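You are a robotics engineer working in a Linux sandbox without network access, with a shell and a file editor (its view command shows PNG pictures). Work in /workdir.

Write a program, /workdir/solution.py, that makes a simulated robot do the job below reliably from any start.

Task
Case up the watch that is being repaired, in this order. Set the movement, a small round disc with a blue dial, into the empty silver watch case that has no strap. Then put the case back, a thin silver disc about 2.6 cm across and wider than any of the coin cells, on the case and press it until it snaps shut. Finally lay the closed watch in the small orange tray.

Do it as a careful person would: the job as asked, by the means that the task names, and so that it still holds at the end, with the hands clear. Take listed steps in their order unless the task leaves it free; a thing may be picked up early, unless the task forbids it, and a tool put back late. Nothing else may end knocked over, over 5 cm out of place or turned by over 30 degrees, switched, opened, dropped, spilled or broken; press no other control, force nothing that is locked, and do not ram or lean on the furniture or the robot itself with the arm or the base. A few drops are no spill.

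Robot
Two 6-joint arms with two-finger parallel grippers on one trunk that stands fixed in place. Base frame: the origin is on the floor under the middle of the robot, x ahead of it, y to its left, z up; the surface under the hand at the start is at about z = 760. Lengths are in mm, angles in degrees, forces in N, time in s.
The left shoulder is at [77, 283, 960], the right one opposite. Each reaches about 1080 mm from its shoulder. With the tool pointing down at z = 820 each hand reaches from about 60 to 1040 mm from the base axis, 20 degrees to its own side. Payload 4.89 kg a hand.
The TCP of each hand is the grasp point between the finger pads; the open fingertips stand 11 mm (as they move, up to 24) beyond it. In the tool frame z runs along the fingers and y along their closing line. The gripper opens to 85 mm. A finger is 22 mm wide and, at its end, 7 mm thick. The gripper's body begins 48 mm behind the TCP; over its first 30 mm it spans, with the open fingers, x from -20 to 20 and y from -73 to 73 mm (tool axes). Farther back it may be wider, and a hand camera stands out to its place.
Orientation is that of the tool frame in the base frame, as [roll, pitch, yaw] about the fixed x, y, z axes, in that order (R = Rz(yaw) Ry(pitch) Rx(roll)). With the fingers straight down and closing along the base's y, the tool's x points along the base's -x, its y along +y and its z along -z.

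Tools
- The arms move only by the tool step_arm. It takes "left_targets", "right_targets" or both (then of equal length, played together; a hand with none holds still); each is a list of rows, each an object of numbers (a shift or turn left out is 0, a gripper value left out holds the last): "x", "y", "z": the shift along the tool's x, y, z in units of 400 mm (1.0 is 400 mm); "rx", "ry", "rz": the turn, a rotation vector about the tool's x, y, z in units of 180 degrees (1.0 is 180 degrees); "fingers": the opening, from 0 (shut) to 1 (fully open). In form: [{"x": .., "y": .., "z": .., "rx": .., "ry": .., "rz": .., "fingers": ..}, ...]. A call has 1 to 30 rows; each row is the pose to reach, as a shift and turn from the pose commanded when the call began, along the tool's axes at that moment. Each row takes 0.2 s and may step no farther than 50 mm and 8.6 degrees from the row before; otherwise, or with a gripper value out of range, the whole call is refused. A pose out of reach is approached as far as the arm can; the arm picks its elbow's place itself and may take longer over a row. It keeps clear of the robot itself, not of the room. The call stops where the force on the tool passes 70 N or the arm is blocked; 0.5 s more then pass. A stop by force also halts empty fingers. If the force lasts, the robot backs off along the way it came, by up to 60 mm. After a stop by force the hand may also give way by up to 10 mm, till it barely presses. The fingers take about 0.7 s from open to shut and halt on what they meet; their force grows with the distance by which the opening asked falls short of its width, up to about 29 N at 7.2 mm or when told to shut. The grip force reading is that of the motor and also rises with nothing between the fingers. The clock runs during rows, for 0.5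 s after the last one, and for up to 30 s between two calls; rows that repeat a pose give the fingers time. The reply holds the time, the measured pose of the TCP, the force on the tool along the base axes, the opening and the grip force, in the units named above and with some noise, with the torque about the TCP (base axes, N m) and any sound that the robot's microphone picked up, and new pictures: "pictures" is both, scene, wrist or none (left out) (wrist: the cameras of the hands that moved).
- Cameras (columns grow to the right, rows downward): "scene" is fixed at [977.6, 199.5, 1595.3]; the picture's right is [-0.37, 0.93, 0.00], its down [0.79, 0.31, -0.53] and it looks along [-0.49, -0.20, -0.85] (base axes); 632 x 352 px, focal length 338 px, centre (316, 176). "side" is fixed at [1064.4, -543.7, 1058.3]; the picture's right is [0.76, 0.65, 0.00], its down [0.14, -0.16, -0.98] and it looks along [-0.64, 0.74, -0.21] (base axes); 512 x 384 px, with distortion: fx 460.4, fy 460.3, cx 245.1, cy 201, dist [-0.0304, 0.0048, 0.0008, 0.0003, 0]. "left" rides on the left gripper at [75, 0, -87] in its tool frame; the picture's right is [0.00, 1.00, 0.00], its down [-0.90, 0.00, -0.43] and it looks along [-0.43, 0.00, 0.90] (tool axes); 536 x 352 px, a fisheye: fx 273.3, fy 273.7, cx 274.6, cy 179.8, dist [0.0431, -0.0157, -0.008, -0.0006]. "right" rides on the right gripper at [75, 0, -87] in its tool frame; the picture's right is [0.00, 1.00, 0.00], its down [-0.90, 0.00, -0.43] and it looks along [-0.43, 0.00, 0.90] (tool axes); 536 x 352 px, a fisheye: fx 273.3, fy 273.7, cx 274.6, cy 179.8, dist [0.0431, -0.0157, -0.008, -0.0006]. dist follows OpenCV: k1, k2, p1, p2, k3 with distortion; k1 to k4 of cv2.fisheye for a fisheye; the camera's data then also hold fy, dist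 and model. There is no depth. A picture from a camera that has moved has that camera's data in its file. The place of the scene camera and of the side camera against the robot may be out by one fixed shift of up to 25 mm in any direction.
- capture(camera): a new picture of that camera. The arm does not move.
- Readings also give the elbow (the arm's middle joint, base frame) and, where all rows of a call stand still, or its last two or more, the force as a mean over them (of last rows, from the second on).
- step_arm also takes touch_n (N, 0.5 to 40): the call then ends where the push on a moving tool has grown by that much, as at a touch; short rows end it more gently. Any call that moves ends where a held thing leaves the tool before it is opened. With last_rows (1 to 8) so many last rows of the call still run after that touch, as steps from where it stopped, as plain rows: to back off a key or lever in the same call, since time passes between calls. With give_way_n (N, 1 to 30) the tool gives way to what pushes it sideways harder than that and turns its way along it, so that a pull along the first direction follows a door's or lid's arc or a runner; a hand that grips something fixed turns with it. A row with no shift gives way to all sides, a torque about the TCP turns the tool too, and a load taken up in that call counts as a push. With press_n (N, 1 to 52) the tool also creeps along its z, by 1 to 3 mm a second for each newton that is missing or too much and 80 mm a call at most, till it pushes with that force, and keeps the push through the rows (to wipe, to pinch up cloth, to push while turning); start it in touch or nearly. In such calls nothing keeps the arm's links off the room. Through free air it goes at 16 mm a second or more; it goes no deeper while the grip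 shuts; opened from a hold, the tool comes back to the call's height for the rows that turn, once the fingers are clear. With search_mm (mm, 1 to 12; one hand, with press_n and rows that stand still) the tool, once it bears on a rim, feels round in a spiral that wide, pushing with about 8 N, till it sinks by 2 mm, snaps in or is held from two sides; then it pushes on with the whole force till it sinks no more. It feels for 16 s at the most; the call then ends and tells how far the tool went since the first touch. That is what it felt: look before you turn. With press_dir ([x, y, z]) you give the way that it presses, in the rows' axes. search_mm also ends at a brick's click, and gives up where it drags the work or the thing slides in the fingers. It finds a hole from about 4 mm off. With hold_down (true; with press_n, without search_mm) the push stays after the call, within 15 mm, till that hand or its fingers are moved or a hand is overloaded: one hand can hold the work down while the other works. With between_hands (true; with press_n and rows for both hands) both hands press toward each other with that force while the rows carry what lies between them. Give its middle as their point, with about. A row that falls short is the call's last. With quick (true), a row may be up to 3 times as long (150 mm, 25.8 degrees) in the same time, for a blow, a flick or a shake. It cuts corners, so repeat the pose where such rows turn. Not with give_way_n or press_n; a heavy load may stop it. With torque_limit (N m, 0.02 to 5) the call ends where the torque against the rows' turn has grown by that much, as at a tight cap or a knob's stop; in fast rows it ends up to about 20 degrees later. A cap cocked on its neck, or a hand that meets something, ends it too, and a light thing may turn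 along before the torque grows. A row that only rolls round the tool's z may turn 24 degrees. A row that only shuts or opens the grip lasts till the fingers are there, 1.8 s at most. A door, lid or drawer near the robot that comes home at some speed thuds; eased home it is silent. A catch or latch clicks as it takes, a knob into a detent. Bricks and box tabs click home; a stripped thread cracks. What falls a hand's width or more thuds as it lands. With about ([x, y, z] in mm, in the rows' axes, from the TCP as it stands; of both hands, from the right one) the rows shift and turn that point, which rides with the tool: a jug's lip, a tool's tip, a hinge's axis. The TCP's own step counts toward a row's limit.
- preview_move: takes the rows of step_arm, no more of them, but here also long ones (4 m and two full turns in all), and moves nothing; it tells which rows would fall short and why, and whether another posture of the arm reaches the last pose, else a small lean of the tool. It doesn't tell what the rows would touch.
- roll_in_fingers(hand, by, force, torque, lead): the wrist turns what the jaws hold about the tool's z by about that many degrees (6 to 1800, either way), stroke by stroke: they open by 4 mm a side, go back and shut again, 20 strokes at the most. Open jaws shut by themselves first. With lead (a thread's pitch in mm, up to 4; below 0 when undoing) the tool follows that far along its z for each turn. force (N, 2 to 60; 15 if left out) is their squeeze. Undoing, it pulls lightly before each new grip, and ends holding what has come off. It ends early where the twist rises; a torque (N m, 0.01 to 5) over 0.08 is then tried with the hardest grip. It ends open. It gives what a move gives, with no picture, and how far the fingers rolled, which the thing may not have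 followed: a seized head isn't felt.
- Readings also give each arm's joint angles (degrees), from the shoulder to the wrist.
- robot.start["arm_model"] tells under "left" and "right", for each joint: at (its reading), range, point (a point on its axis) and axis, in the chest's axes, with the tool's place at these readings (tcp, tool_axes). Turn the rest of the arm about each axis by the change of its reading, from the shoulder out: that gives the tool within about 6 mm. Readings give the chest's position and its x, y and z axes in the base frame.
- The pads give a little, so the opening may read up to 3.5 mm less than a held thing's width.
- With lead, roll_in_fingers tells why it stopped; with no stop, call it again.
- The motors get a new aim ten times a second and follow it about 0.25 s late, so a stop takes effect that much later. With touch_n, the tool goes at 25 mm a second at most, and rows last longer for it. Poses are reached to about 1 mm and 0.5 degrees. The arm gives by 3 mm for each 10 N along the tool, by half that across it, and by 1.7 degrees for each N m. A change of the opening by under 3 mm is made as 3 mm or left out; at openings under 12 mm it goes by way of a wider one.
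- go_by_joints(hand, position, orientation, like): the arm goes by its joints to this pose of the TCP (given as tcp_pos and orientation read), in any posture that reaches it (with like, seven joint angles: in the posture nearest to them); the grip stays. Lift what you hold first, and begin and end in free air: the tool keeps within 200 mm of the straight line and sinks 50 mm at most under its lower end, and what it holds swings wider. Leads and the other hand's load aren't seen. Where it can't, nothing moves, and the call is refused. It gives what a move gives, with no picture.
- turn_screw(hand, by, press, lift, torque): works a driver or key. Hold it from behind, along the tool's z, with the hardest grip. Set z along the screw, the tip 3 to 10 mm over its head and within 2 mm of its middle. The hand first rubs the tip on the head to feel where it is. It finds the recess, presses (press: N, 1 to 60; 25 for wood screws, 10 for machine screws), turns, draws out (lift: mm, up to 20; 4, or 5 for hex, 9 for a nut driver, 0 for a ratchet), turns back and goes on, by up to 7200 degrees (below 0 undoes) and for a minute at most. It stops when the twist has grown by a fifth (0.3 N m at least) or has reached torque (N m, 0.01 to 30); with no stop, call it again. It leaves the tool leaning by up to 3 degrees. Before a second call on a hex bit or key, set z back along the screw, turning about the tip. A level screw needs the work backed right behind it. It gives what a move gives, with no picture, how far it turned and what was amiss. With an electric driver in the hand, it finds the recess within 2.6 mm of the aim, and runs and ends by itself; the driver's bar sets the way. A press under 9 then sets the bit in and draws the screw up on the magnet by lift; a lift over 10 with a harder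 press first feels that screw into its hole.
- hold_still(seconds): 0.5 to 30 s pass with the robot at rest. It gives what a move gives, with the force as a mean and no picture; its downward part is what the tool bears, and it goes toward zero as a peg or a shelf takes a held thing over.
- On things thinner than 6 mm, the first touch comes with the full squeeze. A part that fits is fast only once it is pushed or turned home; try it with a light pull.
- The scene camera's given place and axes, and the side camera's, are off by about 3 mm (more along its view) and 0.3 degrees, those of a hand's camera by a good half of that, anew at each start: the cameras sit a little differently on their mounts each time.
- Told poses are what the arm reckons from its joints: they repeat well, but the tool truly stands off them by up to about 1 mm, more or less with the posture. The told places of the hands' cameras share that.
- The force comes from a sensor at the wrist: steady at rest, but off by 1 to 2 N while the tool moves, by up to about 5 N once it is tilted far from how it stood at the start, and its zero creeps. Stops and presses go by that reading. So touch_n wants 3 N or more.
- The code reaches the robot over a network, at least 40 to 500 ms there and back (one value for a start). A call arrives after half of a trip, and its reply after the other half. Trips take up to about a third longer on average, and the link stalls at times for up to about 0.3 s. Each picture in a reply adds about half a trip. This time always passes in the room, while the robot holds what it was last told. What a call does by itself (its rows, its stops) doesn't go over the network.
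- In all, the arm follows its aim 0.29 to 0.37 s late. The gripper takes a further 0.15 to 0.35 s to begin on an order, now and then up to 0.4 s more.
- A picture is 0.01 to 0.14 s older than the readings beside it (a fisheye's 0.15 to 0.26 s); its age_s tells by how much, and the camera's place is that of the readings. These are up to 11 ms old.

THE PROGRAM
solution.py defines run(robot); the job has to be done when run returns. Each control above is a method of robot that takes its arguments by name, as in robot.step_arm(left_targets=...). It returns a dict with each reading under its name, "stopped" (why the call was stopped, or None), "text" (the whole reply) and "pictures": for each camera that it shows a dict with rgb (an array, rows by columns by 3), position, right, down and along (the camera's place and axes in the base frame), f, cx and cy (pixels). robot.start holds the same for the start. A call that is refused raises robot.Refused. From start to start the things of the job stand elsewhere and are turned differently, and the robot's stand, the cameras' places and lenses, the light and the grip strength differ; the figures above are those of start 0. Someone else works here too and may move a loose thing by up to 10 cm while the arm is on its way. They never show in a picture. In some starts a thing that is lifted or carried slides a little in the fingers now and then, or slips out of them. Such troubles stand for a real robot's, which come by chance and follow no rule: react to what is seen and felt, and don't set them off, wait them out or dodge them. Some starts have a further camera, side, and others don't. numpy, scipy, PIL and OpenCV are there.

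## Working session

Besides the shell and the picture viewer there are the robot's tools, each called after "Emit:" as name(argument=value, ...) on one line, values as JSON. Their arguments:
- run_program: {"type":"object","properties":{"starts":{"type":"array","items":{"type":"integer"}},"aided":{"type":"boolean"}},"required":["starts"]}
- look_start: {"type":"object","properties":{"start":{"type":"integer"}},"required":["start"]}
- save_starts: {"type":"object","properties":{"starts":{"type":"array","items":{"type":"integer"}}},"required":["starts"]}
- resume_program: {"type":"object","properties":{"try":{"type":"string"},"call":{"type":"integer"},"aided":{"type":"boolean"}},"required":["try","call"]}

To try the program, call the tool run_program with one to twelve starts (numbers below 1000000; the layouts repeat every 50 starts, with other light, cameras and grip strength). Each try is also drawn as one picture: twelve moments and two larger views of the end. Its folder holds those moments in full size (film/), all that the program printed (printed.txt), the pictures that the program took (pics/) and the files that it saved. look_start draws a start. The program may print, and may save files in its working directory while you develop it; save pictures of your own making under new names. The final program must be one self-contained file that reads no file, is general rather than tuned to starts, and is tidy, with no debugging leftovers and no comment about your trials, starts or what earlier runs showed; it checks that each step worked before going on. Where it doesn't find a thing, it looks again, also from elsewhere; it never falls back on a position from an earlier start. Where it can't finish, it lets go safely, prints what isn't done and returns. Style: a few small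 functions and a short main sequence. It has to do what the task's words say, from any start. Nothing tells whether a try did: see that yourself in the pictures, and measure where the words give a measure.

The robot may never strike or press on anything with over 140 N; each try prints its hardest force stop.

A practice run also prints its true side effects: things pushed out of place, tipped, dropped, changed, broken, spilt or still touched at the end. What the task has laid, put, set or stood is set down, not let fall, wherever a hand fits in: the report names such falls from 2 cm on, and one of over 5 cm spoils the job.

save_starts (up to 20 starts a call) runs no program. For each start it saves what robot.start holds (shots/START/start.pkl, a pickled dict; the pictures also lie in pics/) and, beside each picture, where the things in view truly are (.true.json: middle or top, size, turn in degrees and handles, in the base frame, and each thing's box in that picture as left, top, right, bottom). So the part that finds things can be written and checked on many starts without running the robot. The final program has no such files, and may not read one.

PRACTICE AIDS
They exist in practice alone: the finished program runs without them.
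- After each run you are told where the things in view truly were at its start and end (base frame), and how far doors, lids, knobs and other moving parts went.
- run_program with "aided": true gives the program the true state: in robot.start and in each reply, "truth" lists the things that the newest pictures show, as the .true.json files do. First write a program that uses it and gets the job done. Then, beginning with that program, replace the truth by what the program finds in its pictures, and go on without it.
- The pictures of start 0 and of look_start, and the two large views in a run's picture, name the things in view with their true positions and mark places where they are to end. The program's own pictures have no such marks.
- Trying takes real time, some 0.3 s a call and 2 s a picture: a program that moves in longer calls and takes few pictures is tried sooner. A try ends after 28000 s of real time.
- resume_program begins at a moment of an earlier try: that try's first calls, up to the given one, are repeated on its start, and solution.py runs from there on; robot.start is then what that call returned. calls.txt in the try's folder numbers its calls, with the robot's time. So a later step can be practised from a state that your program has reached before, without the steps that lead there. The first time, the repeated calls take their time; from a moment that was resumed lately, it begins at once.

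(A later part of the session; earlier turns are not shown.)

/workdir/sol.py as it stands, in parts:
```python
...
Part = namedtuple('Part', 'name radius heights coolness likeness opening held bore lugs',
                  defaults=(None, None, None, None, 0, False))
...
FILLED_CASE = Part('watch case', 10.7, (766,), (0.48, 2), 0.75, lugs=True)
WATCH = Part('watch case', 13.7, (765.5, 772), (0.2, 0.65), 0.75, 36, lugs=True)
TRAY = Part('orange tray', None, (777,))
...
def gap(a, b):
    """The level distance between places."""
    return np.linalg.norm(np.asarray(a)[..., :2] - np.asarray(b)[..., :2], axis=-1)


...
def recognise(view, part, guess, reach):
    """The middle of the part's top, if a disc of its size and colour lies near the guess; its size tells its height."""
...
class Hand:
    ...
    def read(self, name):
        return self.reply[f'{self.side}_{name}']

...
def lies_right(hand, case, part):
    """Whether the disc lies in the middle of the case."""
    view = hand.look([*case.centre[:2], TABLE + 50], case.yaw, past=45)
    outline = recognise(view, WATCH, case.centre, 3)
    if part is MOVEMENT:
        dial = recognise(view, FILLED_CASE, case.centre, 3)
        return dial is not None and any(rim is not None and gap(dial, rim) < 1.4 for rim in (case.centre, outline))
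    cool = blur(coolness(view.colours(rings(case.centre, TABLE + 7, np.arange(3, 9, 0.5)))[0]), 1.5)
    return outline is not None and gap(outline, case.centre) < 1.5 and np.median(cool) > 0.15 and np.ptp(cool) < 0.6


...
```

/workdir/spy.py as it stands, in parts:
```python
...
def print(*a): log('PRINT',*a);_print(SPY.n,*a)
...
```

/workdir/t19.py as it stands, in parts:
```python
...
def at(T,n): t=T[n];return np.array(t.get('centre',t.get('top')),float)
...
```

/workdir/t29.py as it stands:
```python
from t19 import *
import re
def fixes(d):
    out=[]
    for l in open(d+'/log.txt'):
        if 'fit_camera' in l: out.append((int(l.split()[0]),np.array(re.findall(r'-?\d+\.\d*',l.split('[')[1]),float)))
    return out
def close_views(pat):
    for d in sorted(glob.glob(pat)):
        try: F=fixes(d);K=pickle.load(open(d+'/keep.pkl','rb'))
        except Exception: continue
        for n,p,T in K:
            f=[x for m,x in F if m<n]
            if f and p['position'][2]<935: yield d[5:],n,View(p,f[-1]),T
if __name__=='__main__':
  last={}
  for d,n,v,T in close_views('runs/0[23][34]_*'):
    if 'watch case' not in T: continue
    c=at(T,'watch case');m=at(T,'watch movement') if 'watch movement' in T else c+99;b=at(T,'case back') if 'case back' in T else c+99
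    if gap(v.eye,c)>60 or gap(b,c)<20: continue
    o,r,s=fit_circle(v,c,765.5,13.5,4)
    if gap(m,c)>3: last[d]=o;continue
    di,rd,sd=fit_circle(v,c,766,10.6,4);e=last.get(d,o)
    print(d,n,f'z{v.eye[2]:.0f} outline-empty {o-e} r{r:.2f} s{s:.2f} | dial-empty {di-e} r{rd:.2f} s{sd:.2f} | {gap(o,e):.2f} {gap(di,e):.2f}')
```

View /workdir/v/a.png

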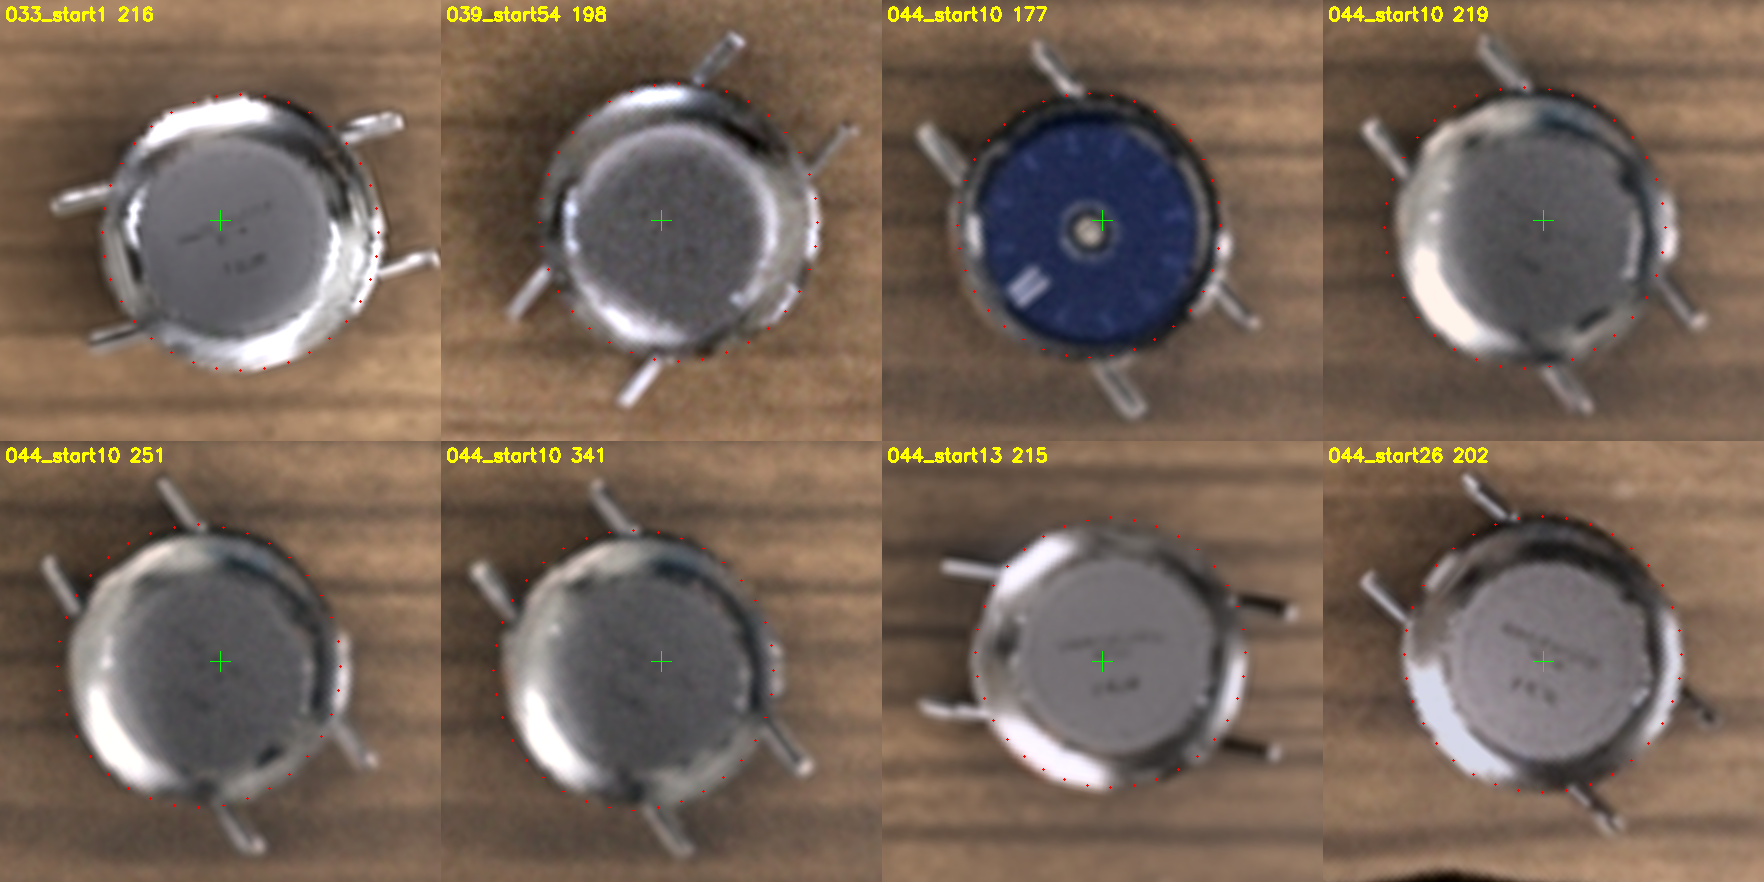

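```bash
cd /workdir; python3 - <<'E'
s=open('sol.py').read()
s=s.replace("WATCH = Part('watch case', 13.7, (765.5, 772),","WATCH = Part('watch case', 13.75, (766, 776),")
s=s.replace("gap(outline, case.centre) < 1.5 and np.median(cool) > 0.15 and np.ptp(cool) < 0.6","gap(outline, case.centre) < 3 and np.median(cool) > 0.15 and np.ptp(cool) < 0.4")
open('sol.py','w').write(s)
E
cat > t36.py <<'E'
from t29 import *
for d,n,v,T in close_views('runs/0[34][0-9]_*'):
    if 'watch case' not in T or 'case back' not in T: continue
    c=at(T,'watch case');b=at(T,'case back')
    if gap(v.eye,c)>60 or gap(b,c)>5: continue
    o=recognise(v,WATCH,c,4)
    if o is None or o[2]>767 or gap(o,c)>2: print(d,n,c,None if o is None else np.round(o-c,1),v.eye[2].round())
E
python3 t36.py
cat sol.py spy.py > solution.py
```

```text
033_start1 216 [473. 266. 763.] [1.3 1.8 3. ] 896.0
033_start1 220 [473. 266. 763.] [1.2 1.8 3. ] 916.0
033_start1 224 [473. 266. 763.] [1.2 1.8 3. ] 894.0
033_start1 248 [474. 265. 763.] [0.4 2.1 3. ] 917.0
033_start1 252 [474. 265. 763.] [0.5 2.2 3. ] 894.0
034_start10 197 [316. 132. 763.] [ 1.  -1.7  3. ] 895.0
034_start10 205 [316. 132. 763.] [ 0.8 -1.9  3. ] 894.0
034_start10 228 [316. 132. 763.] [ 0.9 -2.7  3. ] 916.0
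034_start10 232 [316. 132. 763.] [ 1.  -2.6  3. ] 894.0
034_start10 255 [ 423. -282.  767.] [ 2.5 -0.4 -1. ] 931.0
034_start13 307 [ 412. -178.  767.] [ 1.4  1.7 -1. ] 934.0
039_start11 241 [325.  80. 763.] [ 1.7 -1.4  3. ] 901.0
039_start37 278 [ 250. -200.  767.] [ 2.4  0.2 -1. ] 935.0
039_start54 256 [321. -73. 767.] [ 1.5  1.9 -1. ] 932.0
044_start10 251 [316. 131. 763.] [ 0.7 -2.   3. ] 897.0
044_start10 256 [316. 131. 763.] [ 0.9 -2.3  3. ] 916.0
044_start10 260 [316. 131. 763.] [ 0.7 -2.1  3. ] 900.0
044_start10 264 [316. 131. 763.] [ 0.8 -1.9  3. ] 896.0
044_start10 296 [317. 132. 763.] [ 0.6 -2.2  3. ] 896.0
044_start10 301 [317. 132. 763.] [ 0.6 -2.3  3. ] 916.0
044_start10 305 [317. 132. 763.] [ 0.1 -2.3  3. ] 901.0
044_start10 309 [317. 132. 763.] [ 0.6 -2.5  3. ] 895.0
044_start10 341 [316. 132. 763.] [ 1.1 -2.6  3. ] 895.0
044_start10 346 [316. 132. 763.] [ 0.9 -2.6  3. ] 916.0
044_start10 350 [316. 132. 763.] [ 1.1 -2.6  3. ] 900.0
044_start10 354 [316. 132. 763.] [ 0.7 -2.2  3. ] 895.0
044_start10 358 [316. 132. 763.] [ 1.2 -2.4  3. ] 916.0
044_start10 362 [316. 132. 763.] [ 1.2 -2.2  3. ] 902.0
044_start10 390 [317. 131. 763.] [ 0.6 -1.9  3. ] 917.0
044_start10 394 [317. 131. 763.] [ 0.4 -2.   3. ] 902.0
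044_start10 415 [366.  41. 763.] [ 0.6 -2.2  3. ] 916.0
044_start13 251 [ 297. -104.  763.] [-1.1  1.7  3. ] 916.0
044_start13 284 [ 298. -105.  763.] [-0.8  2.2  3. ] 918.0
044_start13 288 [ 298. -105.  763.] [-0.7  2.2  3. ] 897.0
044_start13 311 [ 411. -179.  767.] [-0.3  2.1 -1. ] 931.0
044_start35 285 [361.  27. 763.] [1.6 1.2 3. ] 916.0
044_start35 312 [ 460. -254.  767.] [ 2.7  0.8 -1. ] 932.0
```

Emit:
run_program(starts=[2,5,6,8,12,14,16,19], aided=true)

```text
start 2: the program ran to its end; ended at 419 s after 270 calls; force stops 0; side effects: none; picture: runs/045_start2/film.png
truly, at the start (base frame, mm): watch movement middle [817.0, 109.0, 762.0], turned 90.0 degrees; watch case well top [276.0, 120.0, 763.0], turned -152.0 degrees; watch case middle [276.0, 120.0, 763.0], turned -74.0 degrees; orange parts tray top [277.0, -192.0, 763.0], turned -114.0 degrees; lid middle [816.0, 439.0, 968.0], turned 70.0 degrees; lid middle [622.0, 488.0, 801.0], turned 76.0 degrees; clear tub middle [622.0, 488.0, 781.0], turned 76.0 degrees; lid middle [515.0, -375.0, 970.0], turned 90.0 degrees; display stand middle [697.0, -124.0, 794.0], turned 52.0 degrees; worn strap middle [660.0, 447.0, 761.0], turned 79.0 degrees; leather strap middle [655.0, 412.0, 762.0], turned 158.0 degrees; worn strap end middle [666.0, 478.0, 761.0], turned to -0.1 degrees (shut -70.0, open 70.0); tape roll middle [683.0, -97.0, 784.0], turned 90.0 degrees; drink bottle middle [816.0, 439.0, 866.0], turned 70.0 degrees; leather strap middle middle [680.0, 403.0, 762.0], turned to 0.0 degrees (shut -70.0, open 70.0); blue watch long strap middle [526.0, 394.0, 762.0], turned to -0.1 degrees (shut -100.0, open 35.0)
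truly, at the end (base frame, mm): watch movement middle [276.0, -192.0, 768.0], turned 95.0 degrees; watch case well top [276.0, -192.0, 767.0], turned -108.0 degrees; watch case middle [276.0, -192.0, 767.0], turned -30.0 degrees; orange parts tray top [277.0, -192.0, 763.0], turned -114.0 degrees; case back middle [276.0, -192.0, 772.0], turned 150.0 degrees; parts tray middle [277.0, -192.0, 769.0], turned -118.0 degrees; lid middle [515.0, -375.0, 970.0], turned 90.0 degrees; small spray bottle trigger middle [773.0, -648.0, 940.0], turned to -0.0 degrees (shut 0.0, open 20.0); water bottle middle [515.0, -375.0, 866.0], turned 90.0 degrees; lid middle [817.0, -283.0, 860.0], turned 170.0 degrees; movement holder middle [525.0, -135.0, 765.0], turned 90.0 degrees; eyeglass loupe middle [550.0, -200.0, 776.0], turned 90.0 degrees; small spray bottle middle [742.0, -648.0, 872.0], turned -180.0 degrees; scent bottle middle [740.0, -284.0, 809.0], turned 85.0 degrees; red watch short strap middle [774.0, -413.0, 762.0], turned to -0.0 degrees (shut -100.0, open 35.0); coin cell middle [645.0, -450.0, 765.0], turned -110.0 degrees
truly, parts that move: worn strap end turns from -70 (shut) to 70 (open) degrees: -0.1 at the start, -0.1 to -0.1 on the way, -0.1 at the end; leather strap middle turns from -70 (shut) to 70 (open) degrees: 0 at the start, 0 to 0 on the way, 0 at the end; blue watch long strap turns from -100 (shut) to 35 (open) degrees: -0.1 at the start, -0.1 to -0.1 on the way, -0.1 at the end; press lever turns from -59 (shut) to 7 (open) degrees: 0 at the start, 0 to 0 on the way, 0 at the end; resin watch short strap turns from -10 (shut) to 80 (open) degrees: 0 at the start, 0 to 0 on the way, 0 at the end; mint pack lid turns from 0 (shut) to 130 (open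) degrees: -0 at the start, -0 to -0 on the way, -0 at the end; clove pack lid turns from 0 (shut) to 130 (open) degrees: 0 at the start, 0 to 0 on the way, 0 at the end; black watch short strap turns from -100 (shut) to 35 (open) degrees: 0.6 at the start, 0.6 to 0.6 on the way, 0.6 at the end
270 The closed watch lies in the tray.

start 5: the program ran to its end; ended at 410 s after 283 calls; force stops 0; side effects: none; picture: runs/045_start5/film.png
truly, at the start (base frame, mm): watch movement middle [817.0, 59.0, 762.0], turned 90.0 degrees; watch case well top [472.0, 164.0, 763.0], turned -150.0 degrees; watch case middle [472.0, 164.0, 763.0], turned -72.0 degrees; orange parts tray top [332.0, -158.0, 763.0], turned -32.0 degrees; eyeglass loupe middle [550.0, -250.0, 776.0], turned 90.0 degrees; movement holder middle [525.0, -185.0, 765.0], turned 90.0 degrees; lid middle [515.0, -425.0, 970.0], turned 90.0 degrees; tape roll middle [683.0, -148.0, 784.0], turned 90.0 degrees; lid middle [622.0, 438.0, 801.0], turned 76.0 degrees; display stand middle [697.0, -175.0, 794.0], turned 52.0 degrees; lid middle [816.0, 389.0, 968.0], turned 70.0 degrees; water bottle middle [515.0, -425.0, 866.0], turned 90.0 degrees; black watch short strap middle [567.0, -92.0, 762.0], turned to 0.6 degrees (shut -100.0, open 35.0); black chronograph middle [624.0, -81.0, 766.0], turned 99.0 degrees; clear tub middle [622.0, 438.0, 781.0], turned 76.0 degrees; scent bottle middle [740.0, -334.0, 809.0], turned 85.0 degrees
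truly, at the end (base frame, mm): watch movement middle [334.0, -159.0, 768.0], turned -167.0 degrees; watch case well top [334.0, -159.0, 767.0], turned -19.0 degrees; watch case middle [334.0, -159.0, 767.0], turned 59.0 degrees; orange parts tray top [333.0, -159.0, 763.0], turned -32.0 degrees; lid middle [515.0, -425.0, 970.0], turned 90.0 degrees; lid middle [817.0, -334.0, 860.0], turned 170.0 degrees; case back middle [334.0, -159.0, 772.0], turned -125.0 degrees; parts tray middle [333.0, -159.0, 769.0], turned -36.0 degrees; small spray bottle trigger middle [773.0, -698.0, 940.0], turned to -0.0 degrees (shut 0.0, open 20.0); scent bottle middle [740.0, -334.0, 809.0], turned 85.0 degrees; oil bottle middle [817.0, -334.0, 811.0], turned 170.0 degrees; water bottle middle [515.0, -425.0, 866.0], turned 90.0 degrees; brown watch short strap middle [774.0, -418.0, 762.0], turned to -0.0 degrees (shut -100.0, open 35.0); red watch short strap middle [774.0, -463.0, 762.0], turned to -0.0 degrees (shut -100.0, open 35.0); movement holder middle [525.0, -185.0, 765.0], turned 90.0 degrees; mended watch middle [825.0, -413.0, 764.0], turned 93.0 degrees
truly, parts that move: black watch short strap turns from -100 (shut) to 35 (open) degrees: 0.6 at the start, 0.6 to 0.6 on the way, 0.6 at the end; worn strap end turns from -70 (shut) to 70 (open) degrees: -0.1 at the start, -0.1 to -0 on the way, -0 at the end; blue watch long strap turns from -100 (shut) to 35 (open) degrees: -0.1 at the start, -0.1 to -0.1 on the way, -0.1 at the end; leather strap middle turns from -70 (shut) to 70 (open) degrees: 0 at the start, 0 to 0 on the way, 0 at the end; clove pack lid turns from 0 (shut) to 130 (open) degrees: 0 at the start, 0 to 0 on the way, 0 at the end; mint pack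 lid turns from 0 (shut) to 130 (open) degrees: -0 at the start, -0 to -0 on the way, -0 at the end; black watch long strap turns from -100 (shut) to 35 (open) degrees: -0.3 at the start, -0.3 to -0.3 on the way, -0.3 at the end; bar box lid turns from 0 (shut) to 170 (open) degrees: -0 at the start, -0 to -0 on the way, -0 at the end
283 The closed watch lies in the tray.

start 6: the program ran to its end; ended at 379 s after 279 calls; force stops 0; side effects: none; picture: runs/045_start6/film.png
truly, at the start (base frame, mm): watch movement middle [812.0, 82.0, 762.0], turned -177.0 degrees; watch case well top [444.0, 218.0, 763.0], turned -115.0 degrees; watch case middle [444.0, 218.0, 763.0], turned -37.0 degrees; orange parts tray top [364.0, 12.0, 763.0], turned -71.0 degrees; lid middle [622.0, 488.0, 801.0], turned 76.0 degrees; blue watch long strap middle [526.0, 394.0, 762.0], turned to -0.1 degrees (shut -100.0, open 35.0); stopped watch middle [520.0, 330.0, 765.0], turned 176.0 degrees; tape roll middle [683.0, -98.0, 784.0], turned 90.0 degrees; clear tub middle [622.0, 488.0, 781.0], turned 76.0 degrees; display stand middle [697.0, -125.0, 794.0], turned 52.0 degrees; blue watch short strap middle [518.0, 277.0, 762.0], turned to -0.0 degrees (shut -100.0, open 35.0); eyeglass loupe middle [550.0, -200.0, 776.0], turned 90.0 degrees; leather strap middle [655.0, 412.0, 762.0], turned 158.0 degrees; movement holder middle [525.0, -135.0, 765.0], turned 90.0 degrees; lid middle [515.0, -375.0, 970.0], turned 90.0 degrees; black chronograph middle [624.0, -31.0, 766.0], turned 99.0 degrees
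truly, at the end (base frame, mm): watch movement middle [364.0, 9.0, 769.0], turned -151.0 degrees; watch case well top [364.0, 9.0, 767.0], turned -62.0 degrees; watch case middle [364.0, 9.0, 767.0], turned 16.0 degrees; orange parts tray top [364.0, 11.0, 763.0], turned -71.0 degrees; lid middle [515.0, -375.0, 970.0], turned 90.0 degrees; small spray bottle trigger middle [773.0, -648.0, 940.0], turned to -0.0 degrees (shut 0.0, open 20.0); case back middle [364.0, 9.0, 772.0], turned 146.0 degrees; parts tray middle [364.0, 11.0, 769.0], turned -75.0 degrees; lid middle [817.0, -284.0, 860.0], turned 170.0 degrees; bar box lid middle [529.0, 50.0, 777.0], turned to -0.0 degrees (shut 0.0, open 170.0); spring bar box middle [528.0, 50.0, 768.0], turned 90.0 degrees; small spray bottle middle [742.0, -648.0, 872.0], turned -180.0 degrees; water bottle middle [515.0, -375.0, 866.0], turned 90.0 degrees; button cell middle [674.0, -450.0, 765.0], turned -30.0 degrees; scent bottle middle [740.0, -284.0, 809.0], turned 85.0 degrees; button cell middle [674.0, -419.0, 765.0], turned 10.0 degrees
truly, parts that move: blue watch long strap turns from -100 (shut) to 35 (open) degrees: -0.1 at the start, -0.1 to -0.1 on the way, -0.1 at the end; blue watch short strap turns from -100 (shut) to 35 (open) degrees: -0 at the start, -0 to -0 on the way, -0 at the end; leather strap middle turns from -70 (shut) to 70 (open) degrees: 0 at the start, 0 to 0 on the way, 0 at the end; black watch short strap turns from -100 (shut) to 35 (open) degrees: 0.6 at the start, 0.6 to 0.6 on the way, 0.6 at the end; black watch long strap turns from -100 (shut) to 35 (open) degrees: -0.3 at the start, -0.3 to -0.3 on the way, -0.3 at the end; bar box lid turns from 0 (shut) to 170 (open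) degrees: -0 at the start, -0 to -0 on the way, -0 at the end; press lever turns from -59 (shut) to 7 (open) degrees: 0 at the start, 0 to 0 on the way, 0 at the end; resin watch short strap turns from -10 (shut) to 80 (open) degrees: 0 at the start, 0 to 0 on the way, 0 at the end
279 The closed watch lies in the tray.

start 8: the program ran to its end; ended at 347 s after 231 calls; force stops 0; side effects: none; picture: runs/045_start8/film.png
truly, at the start (base frame, mm): watch movement middle [815.0, 142.0, 762.0], turned -133.0 degrees; watch case well top [306.0, 291.0, 763.0], turned 100.0 degrees; watch case middle [306.0, 291.0, 763.0], turned 178.0 degrees; orange parts tray top [435.0, -17.0, 763.0], turned 42.0 degrees; blue watch long strap middle [526.0, 444.0, 762.0], turned to -0.1 degrees (shut -100.0, open 35.0); stopped watch middle [520.0, 380.0, 765.0], turned 176.0 degrees; lid middle [622.0, 538.0, 801.0], turned 76.0 degrees; lid middle [515.0, -325.0, 970.0], turned 90.0 degrees; blue watch short strap middle [518.0, 327.0, 762.0], turned to -0.0 degrees (shut -100.0, open 35.0); clear tub middle [622.0, 538.0, 781.0], turned 76.0 degrees; eyeglass loupe middle [550.0, -150.0, 776.0], turned 90.0 degrees; movement holder middle [525.0, -85.0, 765.0], turned 90.0 degrees; tape roll middle [683.0, -48.0, 784.0], turned 90.0 degrees; black watch short strap middle [567.0, 8.0, 762.0], turned to 0.6 degrees (shut -100.0, open 35.0); leather strap middle [655.0, 462.0, 762.0], turned 158.0 degrees; display stand middle [697.0, -75.0, 794.0], turned 52.0 degrees
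truly, at the end (base frame, mm): watch movement middle [815.0, 142.0, 762.0], turned -133.0 degrees; watch case well top [306.0, 291.0, 763.0], turned 100.0 degrees; watch case middle [306.0, 291.0, 763.0], turned 178.0 degrees; orange parts tray top [435.0, -17.0, 763.0], turned 42.0 degrees; lid middle [816.0, 489.0, 968.0], turned 70.0 degrees; case back middle [365.0, 270.0, 771.0], turned 90.0 degrees; black cap middle [365.0, 270.0, 765.0], turned 90.0 degrees; drink bottle middle [816.0, 489.0, 866.0], turned 70.0 degrees; press lever middle [739.0, 316.0, 850.0], turned to 0.0 degrees (shut -59.0, open 7.0); blue watch short strap middle [518.0, 327.0, 762.0], turned to -0.0 degrees (shut -100.0, open 35.0); stopped watch middle [520.0, 380.0, 765.0], turned 176.0 degrees; mobile phone middle [761.0, 278.0, 826.0], turned 51.0 degrees; resin watch short strap middle [818.0, 438.0, 796.0], turned to 0.0 degrees (shut -10.0, open 80.0); blue watch long strap middle [526.0, 444.0, 762.0], turned to -0.1 degrees (shut -100.0, open 35.0); resin watch long strap middle [860.0, 436.0, 797.0], turned to -0.0 degrees (shut -10.0, open 80.0); bar box lid middle [529.0, 100.0, 777.0], turned to -0.0 degrees (shut 0.0, open 170.0)
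truly, parts that move: blue watch long strap turns from -100 (shut) to 35 (open) degrees: -0.1 at the start, -0.1 to -0.1 on the way, -0.1 at the end; blue watch short strap turns from -100 (shut) to 35 (open) degrees: -0 at the start, -0 to -0 on the way, -0 at the end; black watch short strap turns from -100 (shut) to 35 (open) degrees: 0.6 at the start, 0.6 to 0.6 on the way, 0.6 at the end; bar box lid turns from 0 (shut) to 170 (open) degrees: -0 at the start, -0 to -0 on the way, -0 at the end; press lever turns from -59 (shut) to 7 (open) degrees: 0 at the start, 0 to 0 on the way, 0 at the end; resin watch short strap turns from -10 (shut) to 80 (open) degrees: 0 at the start, 0 to 0 on the way, 0 at the end; mint pack lid turns from 0 (shut) to 130 (open) degrees: -0 at the start, -0 to -0 on the way, -0 at the end; clove pack lid turns from 0 (shut) to 130 (open) degrees: 0 at the start, 0 to 0 on the way, 0 at the end
159 Trouble: the left hand cannot get there.
171 Trouble: the left hand cannot get there.
183 Trouble: the left hand cannot get there.
195 Trouble: the left hand cannot get there.
207 Trouble: the left hand cannot get there.
219 Trouble: the left hand cannot get there.
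231 Trouble: the left hand cannot get there.
231 Not done: setting the movement into the case, putting the back on, pressing it shut, laying the watch in the tray.

start 12: the program ran to its end; ended at 382 s after 266 calls; force stops 0; side effects: none; picture: runs/045_start12/film.png
truly, at the start (base frame, mm): watch movement middle [817.0, 59.0, 762.0], turned 90.0 degrees; watch case well top [259.0, 79.0, 763.0], turned -50.0 degrees; watch case middle [259.0, 79.0, 763.0], turned 28.0 degrees; orange parts tray top [293.0, -89.0, 763.0], turned -48.0 degrees; stopped watch middle [520.0, 280.0, 765.0], turned 176.0 degrees; press lever middle [739.0, 216.0, 850.0], turned to 0.0 degrees (shut -59.0, open 7.0); blue watch short strap middle [518.0, 227.0, 762.0], turned to -0.0 degrees (shut -100.0, open 35.0); blue watch long strap middle [526.0, 344.0, 762.0], turned to -0.1 degrees (shut -100.0, open 35.0); cell box lid middle [656.0, 166.0, 781.0], turned to -0.0 degrees (shut 0.0, open 150.0); press ram middle [705.0, 174.0, 801.0], slid to 0.0 (shut -14.0, open 2.0); lid middle [515.0, -425.0, 970.0], turned 90.0 degrees; cell box middle [656.0, 166.0, 770.0], turned 82.0 degrees; worn strap middle [673.0, 328.0, 761.0], turned -10.0 degrees; case press middle [719.0, 191.0, 808.0], turned 52.0 degrees; leather strap middle [655.0, 362.0, 762.0], turned 158.0 degrees; worn strap end middle [693.0, 324.0, 761.0], turned to -0.0 degrees (shut -70.0, open 70.0)
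truly, at the end (base frame, mm): watch movement middle [290.0, -90.0, 769.0], turned 166.0 degrees; watch case well top [290.0, -90.0, 767.0], turned -38.0 degrees; watch case middle [290.0, -90.0, 767.0], turned 40.0 degrees; orange parts tray top [293.0, -88.0, 763.0], turned -48.0 degrees; lid middle [515.0, -425.0, 970.0], turned 90.0 degrees; lid middle [817.0, -334.0, 860.0], turned 170.0 degrees; case back middle [290.0, -90.0, 772.0], turned 78.0 degrees; parts tray middle [293.0, -88.0, 769.0], turned -52.0 degrees; small spray bottle trigger middle [773.0, -698.0, 940.0], turned to -0.0 degrees (shut 0.0, open 20.0); scent bottle middle [740.0, -334.0, 809.0], turned 85.0 degrees; oil bottle middle [817.0, -334.0, 811.0], turned 170.0 degrees; water bottle middle [515.0, -425.0, 866.0], turned 90.0 degrees; brown watch short strap middle [774.0, -418.0, 762.0], turned to -0.0 degrees (shut -100.0, open 35.0); red watch short strap middle [774.0, -463.0, 762.0], turned to -0.0 degrees (shut -100.0, open 35.0); mended watch middle [825.0, -413.0, 764.0], turned 93.0 degrees; mended watch middle [825.0, -463.0, 764.0], turned 88.0 degrees
truly, parts that move: press lever turns from -59 (shut) to 7 (open) degrees: 0 at the start, 0 to 0 on the way, 0 at the end; blue watch short strap turns from -100 (shut) to 35 (open) degrees: -0 at the start, -0 to -0 on the way, -0 at the end; blue watch long strap turns from -100 (shut) to 35 (open) degrees: -0.1 at the start, -0.1 to -0.1 on the way, -0.1 at the end; cell box lid turns from 0 (shut) to 150 (open) degrees: -0 at the start, -0 to -0 on the way, -0 at the end; press ram slides from -14 (shut) to 2 (open) mm: 0 at the start, 0 to 0 on the way, 0 at the end; worn strap end turns from -70 (shut) to 70 (open)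 degrees: -0 at the start, -0 to -0 on the way, -0 at the end; black watch short strap turns from -100 (shut) to 35 (open) degrees: 0.6 at the start, 0.6 to 0.6 on the way, 0.6 at the end; resin watch short strap turns from -10 (shut) to 80 (open) degrees: 0 at the start, 0 to 0 on the way, 0 at the end
266 The closed watch lies in the tray.

start 14: the program ran to its end; ended at 786 s after 547 calls; force stops 1, the hardest at 70 N; side effects: watch case is still touched; picture: runs/045_start14/film.png
truly, at the start (base frame, mm): watch movement middle [867.0, 109.0, 762.0], turned 90.0 degrees; watch case well top [364.0, 146.0, 763.0], turned 140.0 degrees; watch case middle [364.0, 146.0, 763.0], turned -142.0 degrees; orange parts tray top [409.0, -75.0, 763.0], turned 90.0 degrees; lid middle [565.0, -375.0, 970.0], turned 90.0 degrees; eyeglass loupe middle [600.0, -200.0, 776.0], turned 90.0 degrees; movement holder middle [575.0, -135.0, 765.0], turned 90.0 degrees; stopped watch middle [570.0, 330.0, 765.0], turned 176.0 degrees; blue watch short strap middle [568.0, 277.0, 762.0], turned to -0.0 degrees (shut -100.0, open 35.0); water bottle middle [565.0, -375.0, 866.0], turned 90.0 degrees; blue watch long strap middle [576.0, 394.0, 762.0], turned to -0.1 degrees (shut -100.0, open 35.0); case back middle [415.0, 220.0, 771.0], turned 90.0 degrees; black watch short strap middle [617.0, -42.0, 762.0], turned to 0.6 degrees (shut -100.0, open 35.0); black cap middle [415.0, 220.0, 765.0], turned 90.0 degrees; parts tray middle [409.0, -75.0, 769.0], turned 86.0 degrees; tape roll middle [733.0, -98.0, 784.0], turned 90.0 degrees
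truly, at the end (base frame, mm): watch movement middle [730.0, 438.0, 1082.0], turned 125.0 degrees; watch case well top [730.0, 438.0, 1081.0], turned 101.0 degrees; watch case middle [730.0, 438.0, 1081.0], turned 179.0 degrees; orange parts tray top [409.0, -75.0, 763.0], turned 90.0 degrees; case back middle [730.0, 438.0, 1085.0], turned 23.0 degrees; lid middle [866.0, 439.0, 968.0], turned 70.0 degrees; lid middle [867.0, -284.0, 860.0], turned 170.0 degrees; oil bottle middle [867.0, -284.0, 811.0], turned 170.0 degrees; scent bottle middle [789.0, -284.0, 809.0], turned 85.0 degrees; drink bottle middle [866.0, 439.0, 866.0], turned 70.0 degrees; frosted cap middle [844.0, -254.0, 772.0], turned 90.0 degrees; mint pack lid middle [881.0, -190.0, 771.0], turned to -0.0 degrees (shut 0.0, open 130.0); cigarette pack middle [916.0, -221.0, 771.0], turned 48.0 degrees; display stand middle [747.0, -125.0, 794.0], turned 52.0 degrees; lid middle [672.0, 488.0, 801.0], turned 76.0 degrees; paper receipt middle [859.0, -179.0, 760.0], its own corners [[809.0, -204.0, 760.0], [857.0, -235.0, 760.0], [910.0, -153.0, 760.0], [862.0, -122.0, 760.0]], 100% lying open
truly, parts that move: blue watch short strap turns from -100 (shut) to 35 (open) degrees: -0 at the start, -0 to -0 on the way, -0 at the end; blue watch long strap turns from -100 (shut) to 35 (open) degrees: -0.1 at the start, -0.1 to -0.1 on the way, -0.1 at the end; black watch short strap turns from -100 (shut) to 35 (open) degrees: 0.6 at the start, 0.6 to 0.6 on the way, 0.6 at the end; press lever turns from -59 (shut) to 7 (open) degrees: 0 at the start, 0 to 0 on the way, 0 at the end; cell box lid turns from 0 (shut) to 150 (open) degrees: -0 at the start, -0 to -0 on the way, -0 at the end; bar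 box lid turns from 0 (shut) to 170 (open) degrees: -0 at the start, -0 to -0 on the way, -0 at the end; resin watch short strap turns from -10 (shut) to 80 (open) degrees: 0 at the start, 0 to 0 on the way, 0 at the end; mint pack lid turns from 0 (shut) to 130 (open) degrees: -0 at the start, -0 to -0 on the way, -0 at the end
268 Trouble: the left hand was stopped: stopped in row 1 (left hand): the force on the tool passed its limit at 70 N (the readings are from after the stop); the commanded pose is now the measured one.
426 Trouble: the fingers missed the watch case.
446 Trouble: the fingers missed the watch case.
466 Trouble: the fingers missed the watch case.
506 Trouble: the fingers missed the watch case.
526 Trouble: the fingers missed the watch case.
546 Trouble: the fingers missed the watch case.
547 Not done: laying the watch in the tray.

start 16: the program ran to its end; ended at 475 s after 297 calls; force stops 0; side effects: none; picture: runs/045_start16/film.png
truly, at the start (base frame, mm): watch movement middle [862.0, 35.0, 762.0], turned -99.0 degrees; watch case well top [330.0, -2.0, 763.0], turned -116.0 degrees; watch case middle [330.0, -2.0, 763.0], turned -37.0 degrees; orange parts tray top [511.0, -266.0, 763.0], turned -5.0 degrees; lid middle [565.0, -425.0, 970.0], turned 90.0 degrees; press lever middle [789.0, 216.0, 850.0], turned to 0.0 degrees (shut -59.0, open 7.0); lid middle [866.0, 389.0, 968.0], turned 70.0 degrees; mobile phone middle [811.0, 178.0, 826.0], turned 51.0 degrees; eyeglass loupe middle [600.0, -250.0, 776.0], turned 90.0 degrees; press ram middle [755.0, 174.0, 801.0], slid to 0.0 (shut -14.0, open 2.0); case press middle [769.0, 191.0, 808.0], turned 52.0 degrees; water bottle middle [565.0, -425.0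, 866.0], turned 90.0 degrees; movement holder middle [575.0, -185.0, 765.0], turned 90.0 degrees; cell box lid middle [706.0, 166.0, 781.0], turned to -0.0 degrees (shut 0.0, open 150.0); drink bottle middle [866.0, 389.0, 866.0], turned 70.0 degrees; worn strap middle [723.0, 328.0, 761.0], turned -10.0 degrees
truly, at the end (base frame, mm): watch movement middle [510.0, -271.0, 768.0], turned 80.0 degrees; watch case well top [510.0, -271.0, 767.0], turned -172.0 degrees; watch case middle [510.0, -271.0, 767.0], turned -94.0 degrees; orange parts tray top [511.0, -266.0, 763.0], turned -5.0 degrees; lid middle [565.0, -425.0, 970.0], turned 90.0 degrees; water bottle middle [565.0, -425.0, 866.0], turned 90.0 degrees; case back middle [510.0, -271.0, 772.0], turned 60.0 degrees; parts tray middle [511.0, -266.0, 769.0], turned -9.0 degrees; eyeglass loupe middle [600.0, -250.0, 776.0], turned 90.0 degrees; lid middle [867.0, -334.0, 860.0], turned 170.0 degrees; movement holder middle [575.0, -185.0, 765.0], turned 90.0 degrees; plastic beaker middle [565.0, -510.0, 815.0], turned 90.0 degrees; small spray bottle trigger middle [823.0, -698.0, 940.0], turned to -0.0 degrees (shut 0.0, open 20.0); scent bottle middle [790.0, -334.0, 809.0], turned 85.0 degrees; button cell middle [724.0, -469.0, 765.0], turned 10.0 degrees; button cell middle [695.0, -469.0, 765.0], turned -70.0 degrees
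truly, parts that move: press lever turns from -59 (shut) to 7 (open) degrees: 0 at the start, 0 to 0 on the way, 0 at the end; press ram slides from -14 (shut) to 2 (open) mm: 0 at the start, 0 to 0 on the way, 0 at the end; cell box lid turns from 0 (shut) to 150 (open) degrees: -0 at the start, -0 to -0 on the way, -0 at the end; worn strap end turns from -70 (shut) to 70 (open) degrees: -0 at the start, -0.1 to -0 on the way, -0.1 at the end; black watch short strap turns from -100 (shut) to 35 (open) degrees: 0.6 at the start, 0.6 to 0.6 on the way, 0.6 at the end; mint pack lid turns from 0 (shut) to 130 (open) degrees: -0 at the start, -0 to -0 on the way, -0 at the end; clove pack lid turns from 0 (shut) to 130 (open) degrees: 0 at the start, 0 to 0 on the way, 0 at the end; black watch long strap turns from -100 (shut) to 35 (open) degrees: -0.3 at the start, -0.3 to -0.3 on the way, -0.3 at the end
297 The closed watch lies in the tray.

start 19: the program ran to its end; ended at 529 s after 341 calls; force stops 0; side effects: none; picture: runs/045_start19/film.png
truly, at the start (base frame, mm): watch movement middle [817.0, 59.0, 762.0], turned 90.0 degrees; watch case well top [271.0, 133.0, 763.0], turned 80.0 degrees; watch case middle [271.0, 133.0, 763.0], turned 158.0 degrees; orange parts tray top [355.0, 23.0, 763.0], turned 96.0 degrees; lid middle [622.0, 438.0, 801.0], turned 76.0 degrees; clear tub middle [622.0, 438.0, 781.0], turned 76.0 degrees; blue watch long strap middle [526.0, 344.0, 762.0], turned to -0.1 degrees (shut -100.0, open 35.0); black watch short strap middle [567.0, -92.0, 762.0], turned to 0.6 degrees (shut -100.0, open 35.0); black chronograph middle [624.0, -81.0, 766.0], turned 99.0 degrees; bar box lid middle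 [529.0, 0.0, 777.0], turned to -0.0 degrees (shut 0.0, open 170.0); stopped watch middle [520.0, 280.0, 765.0], turned 176.0 degrees; movement holder middle [525.0, -185.0, 765.0], turned 90.0 degrees; worn strap middle [660.0, 397.0, 761.0], turned 79.0 degrees; tape roll middle [683.0, -148.0, 784.0], turned 90.0 degrees; worn strap end middle [666.0, 428.0, 761.0], turned to -0.1 degrees (shut -70.0, open 70.0); leather strap middle [655.0, 362.0, 762.0], turned 158.0 degrees
truly, at the end (base frame, mm): watch movement middle [354.0, 22.0, 769.0], turned 88.0 degrees; watch case well top [354.0, 22.0, 767.0], turned 100.0 degrees; watch case middle [354.0, 22.0, 767.0], turned 178.0 degrees; orange parts tray top [355.0, 23.0, 763.0], turned 96.0 degrees; lid middle [515.0, -425.0, 970.0], turned 90.0 degrees; lid middle [817.0, -334.0, 860.0], turned 170.0 degrees; case back middle [354.0, 22.0, 772.0], turned 159.0 degrees; parts tray middle [355.0, 23.0, 769.0], turned 92.0 degrees; small spray bottle trigger middle [773.0, -698.0, 940.0], turned to -0.0 degrees (shut 0.0, open 20.0); bar box lid middle [529.0, 0.0, 777.0], turned to -0.0 degrees (shut 0.0, open 170.0); scent bottle middle [740.0, -334.0, 809.0], turned 85.0 degrees; spring bar box middle [528.0, 0.0, 768.0], turned 90.0 degrees; oil bottle middle [817.0, -334.0, 811.0], turned 170.0 degrees; black cap middle [365.0, 170.0, 765.0], turned 90.0 degrees; water bottle middle [515.0, -425.0, 866.0], turned 90.0 degrees; brown watch short strap middle [774.0, -418.0, 762.0], turned to -0.0 degrees (shut -100.0, open 35.0)
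truly, parts that move: blue watch long strap turns from -100 (shut) to 35 (open) degrees: -0.1 at the start, -0.1 to -0.1 on the way, -0.1 at the end; black watch short strap turns from -100 (shut) to 35 (open) degrees: 0.6 at the start, 0.6 to 0.6 on the way, 0.6 at the end; bar box lid turns from 0 (shut) to 170 (open) degrees: -0 at the start, -0 to -0 on the way, -0 at the end; worn strap end turns from -70 (shut) to 70 (open) degrees: -0.1 at the start, -0.1 to -0 on the way, -0 at the end; clove pack lid turns from 0 (shut) to 130 (open) degrees: 0 at the start, 0 to 0 on the way, 0 at the end; mint pack lid turns from 0 (shut) to 130 (open) degrees: -0 at the start, -0 to -0 on the way, -0 at the end; black watch long strap turns from -100 (shut) to 35 (open) degrees: -0.3 at the start, -0.3 to -0.3 on the way, -0.3 at the end; resin watch short strap turns from -10 (shut) to 80 (open) degrees: 0 at the start, 0 to 0 on the way, 0 at the end
139 Trouble: the movement slipped out of the fingers.
341 The closed watch lies in the tray.
```

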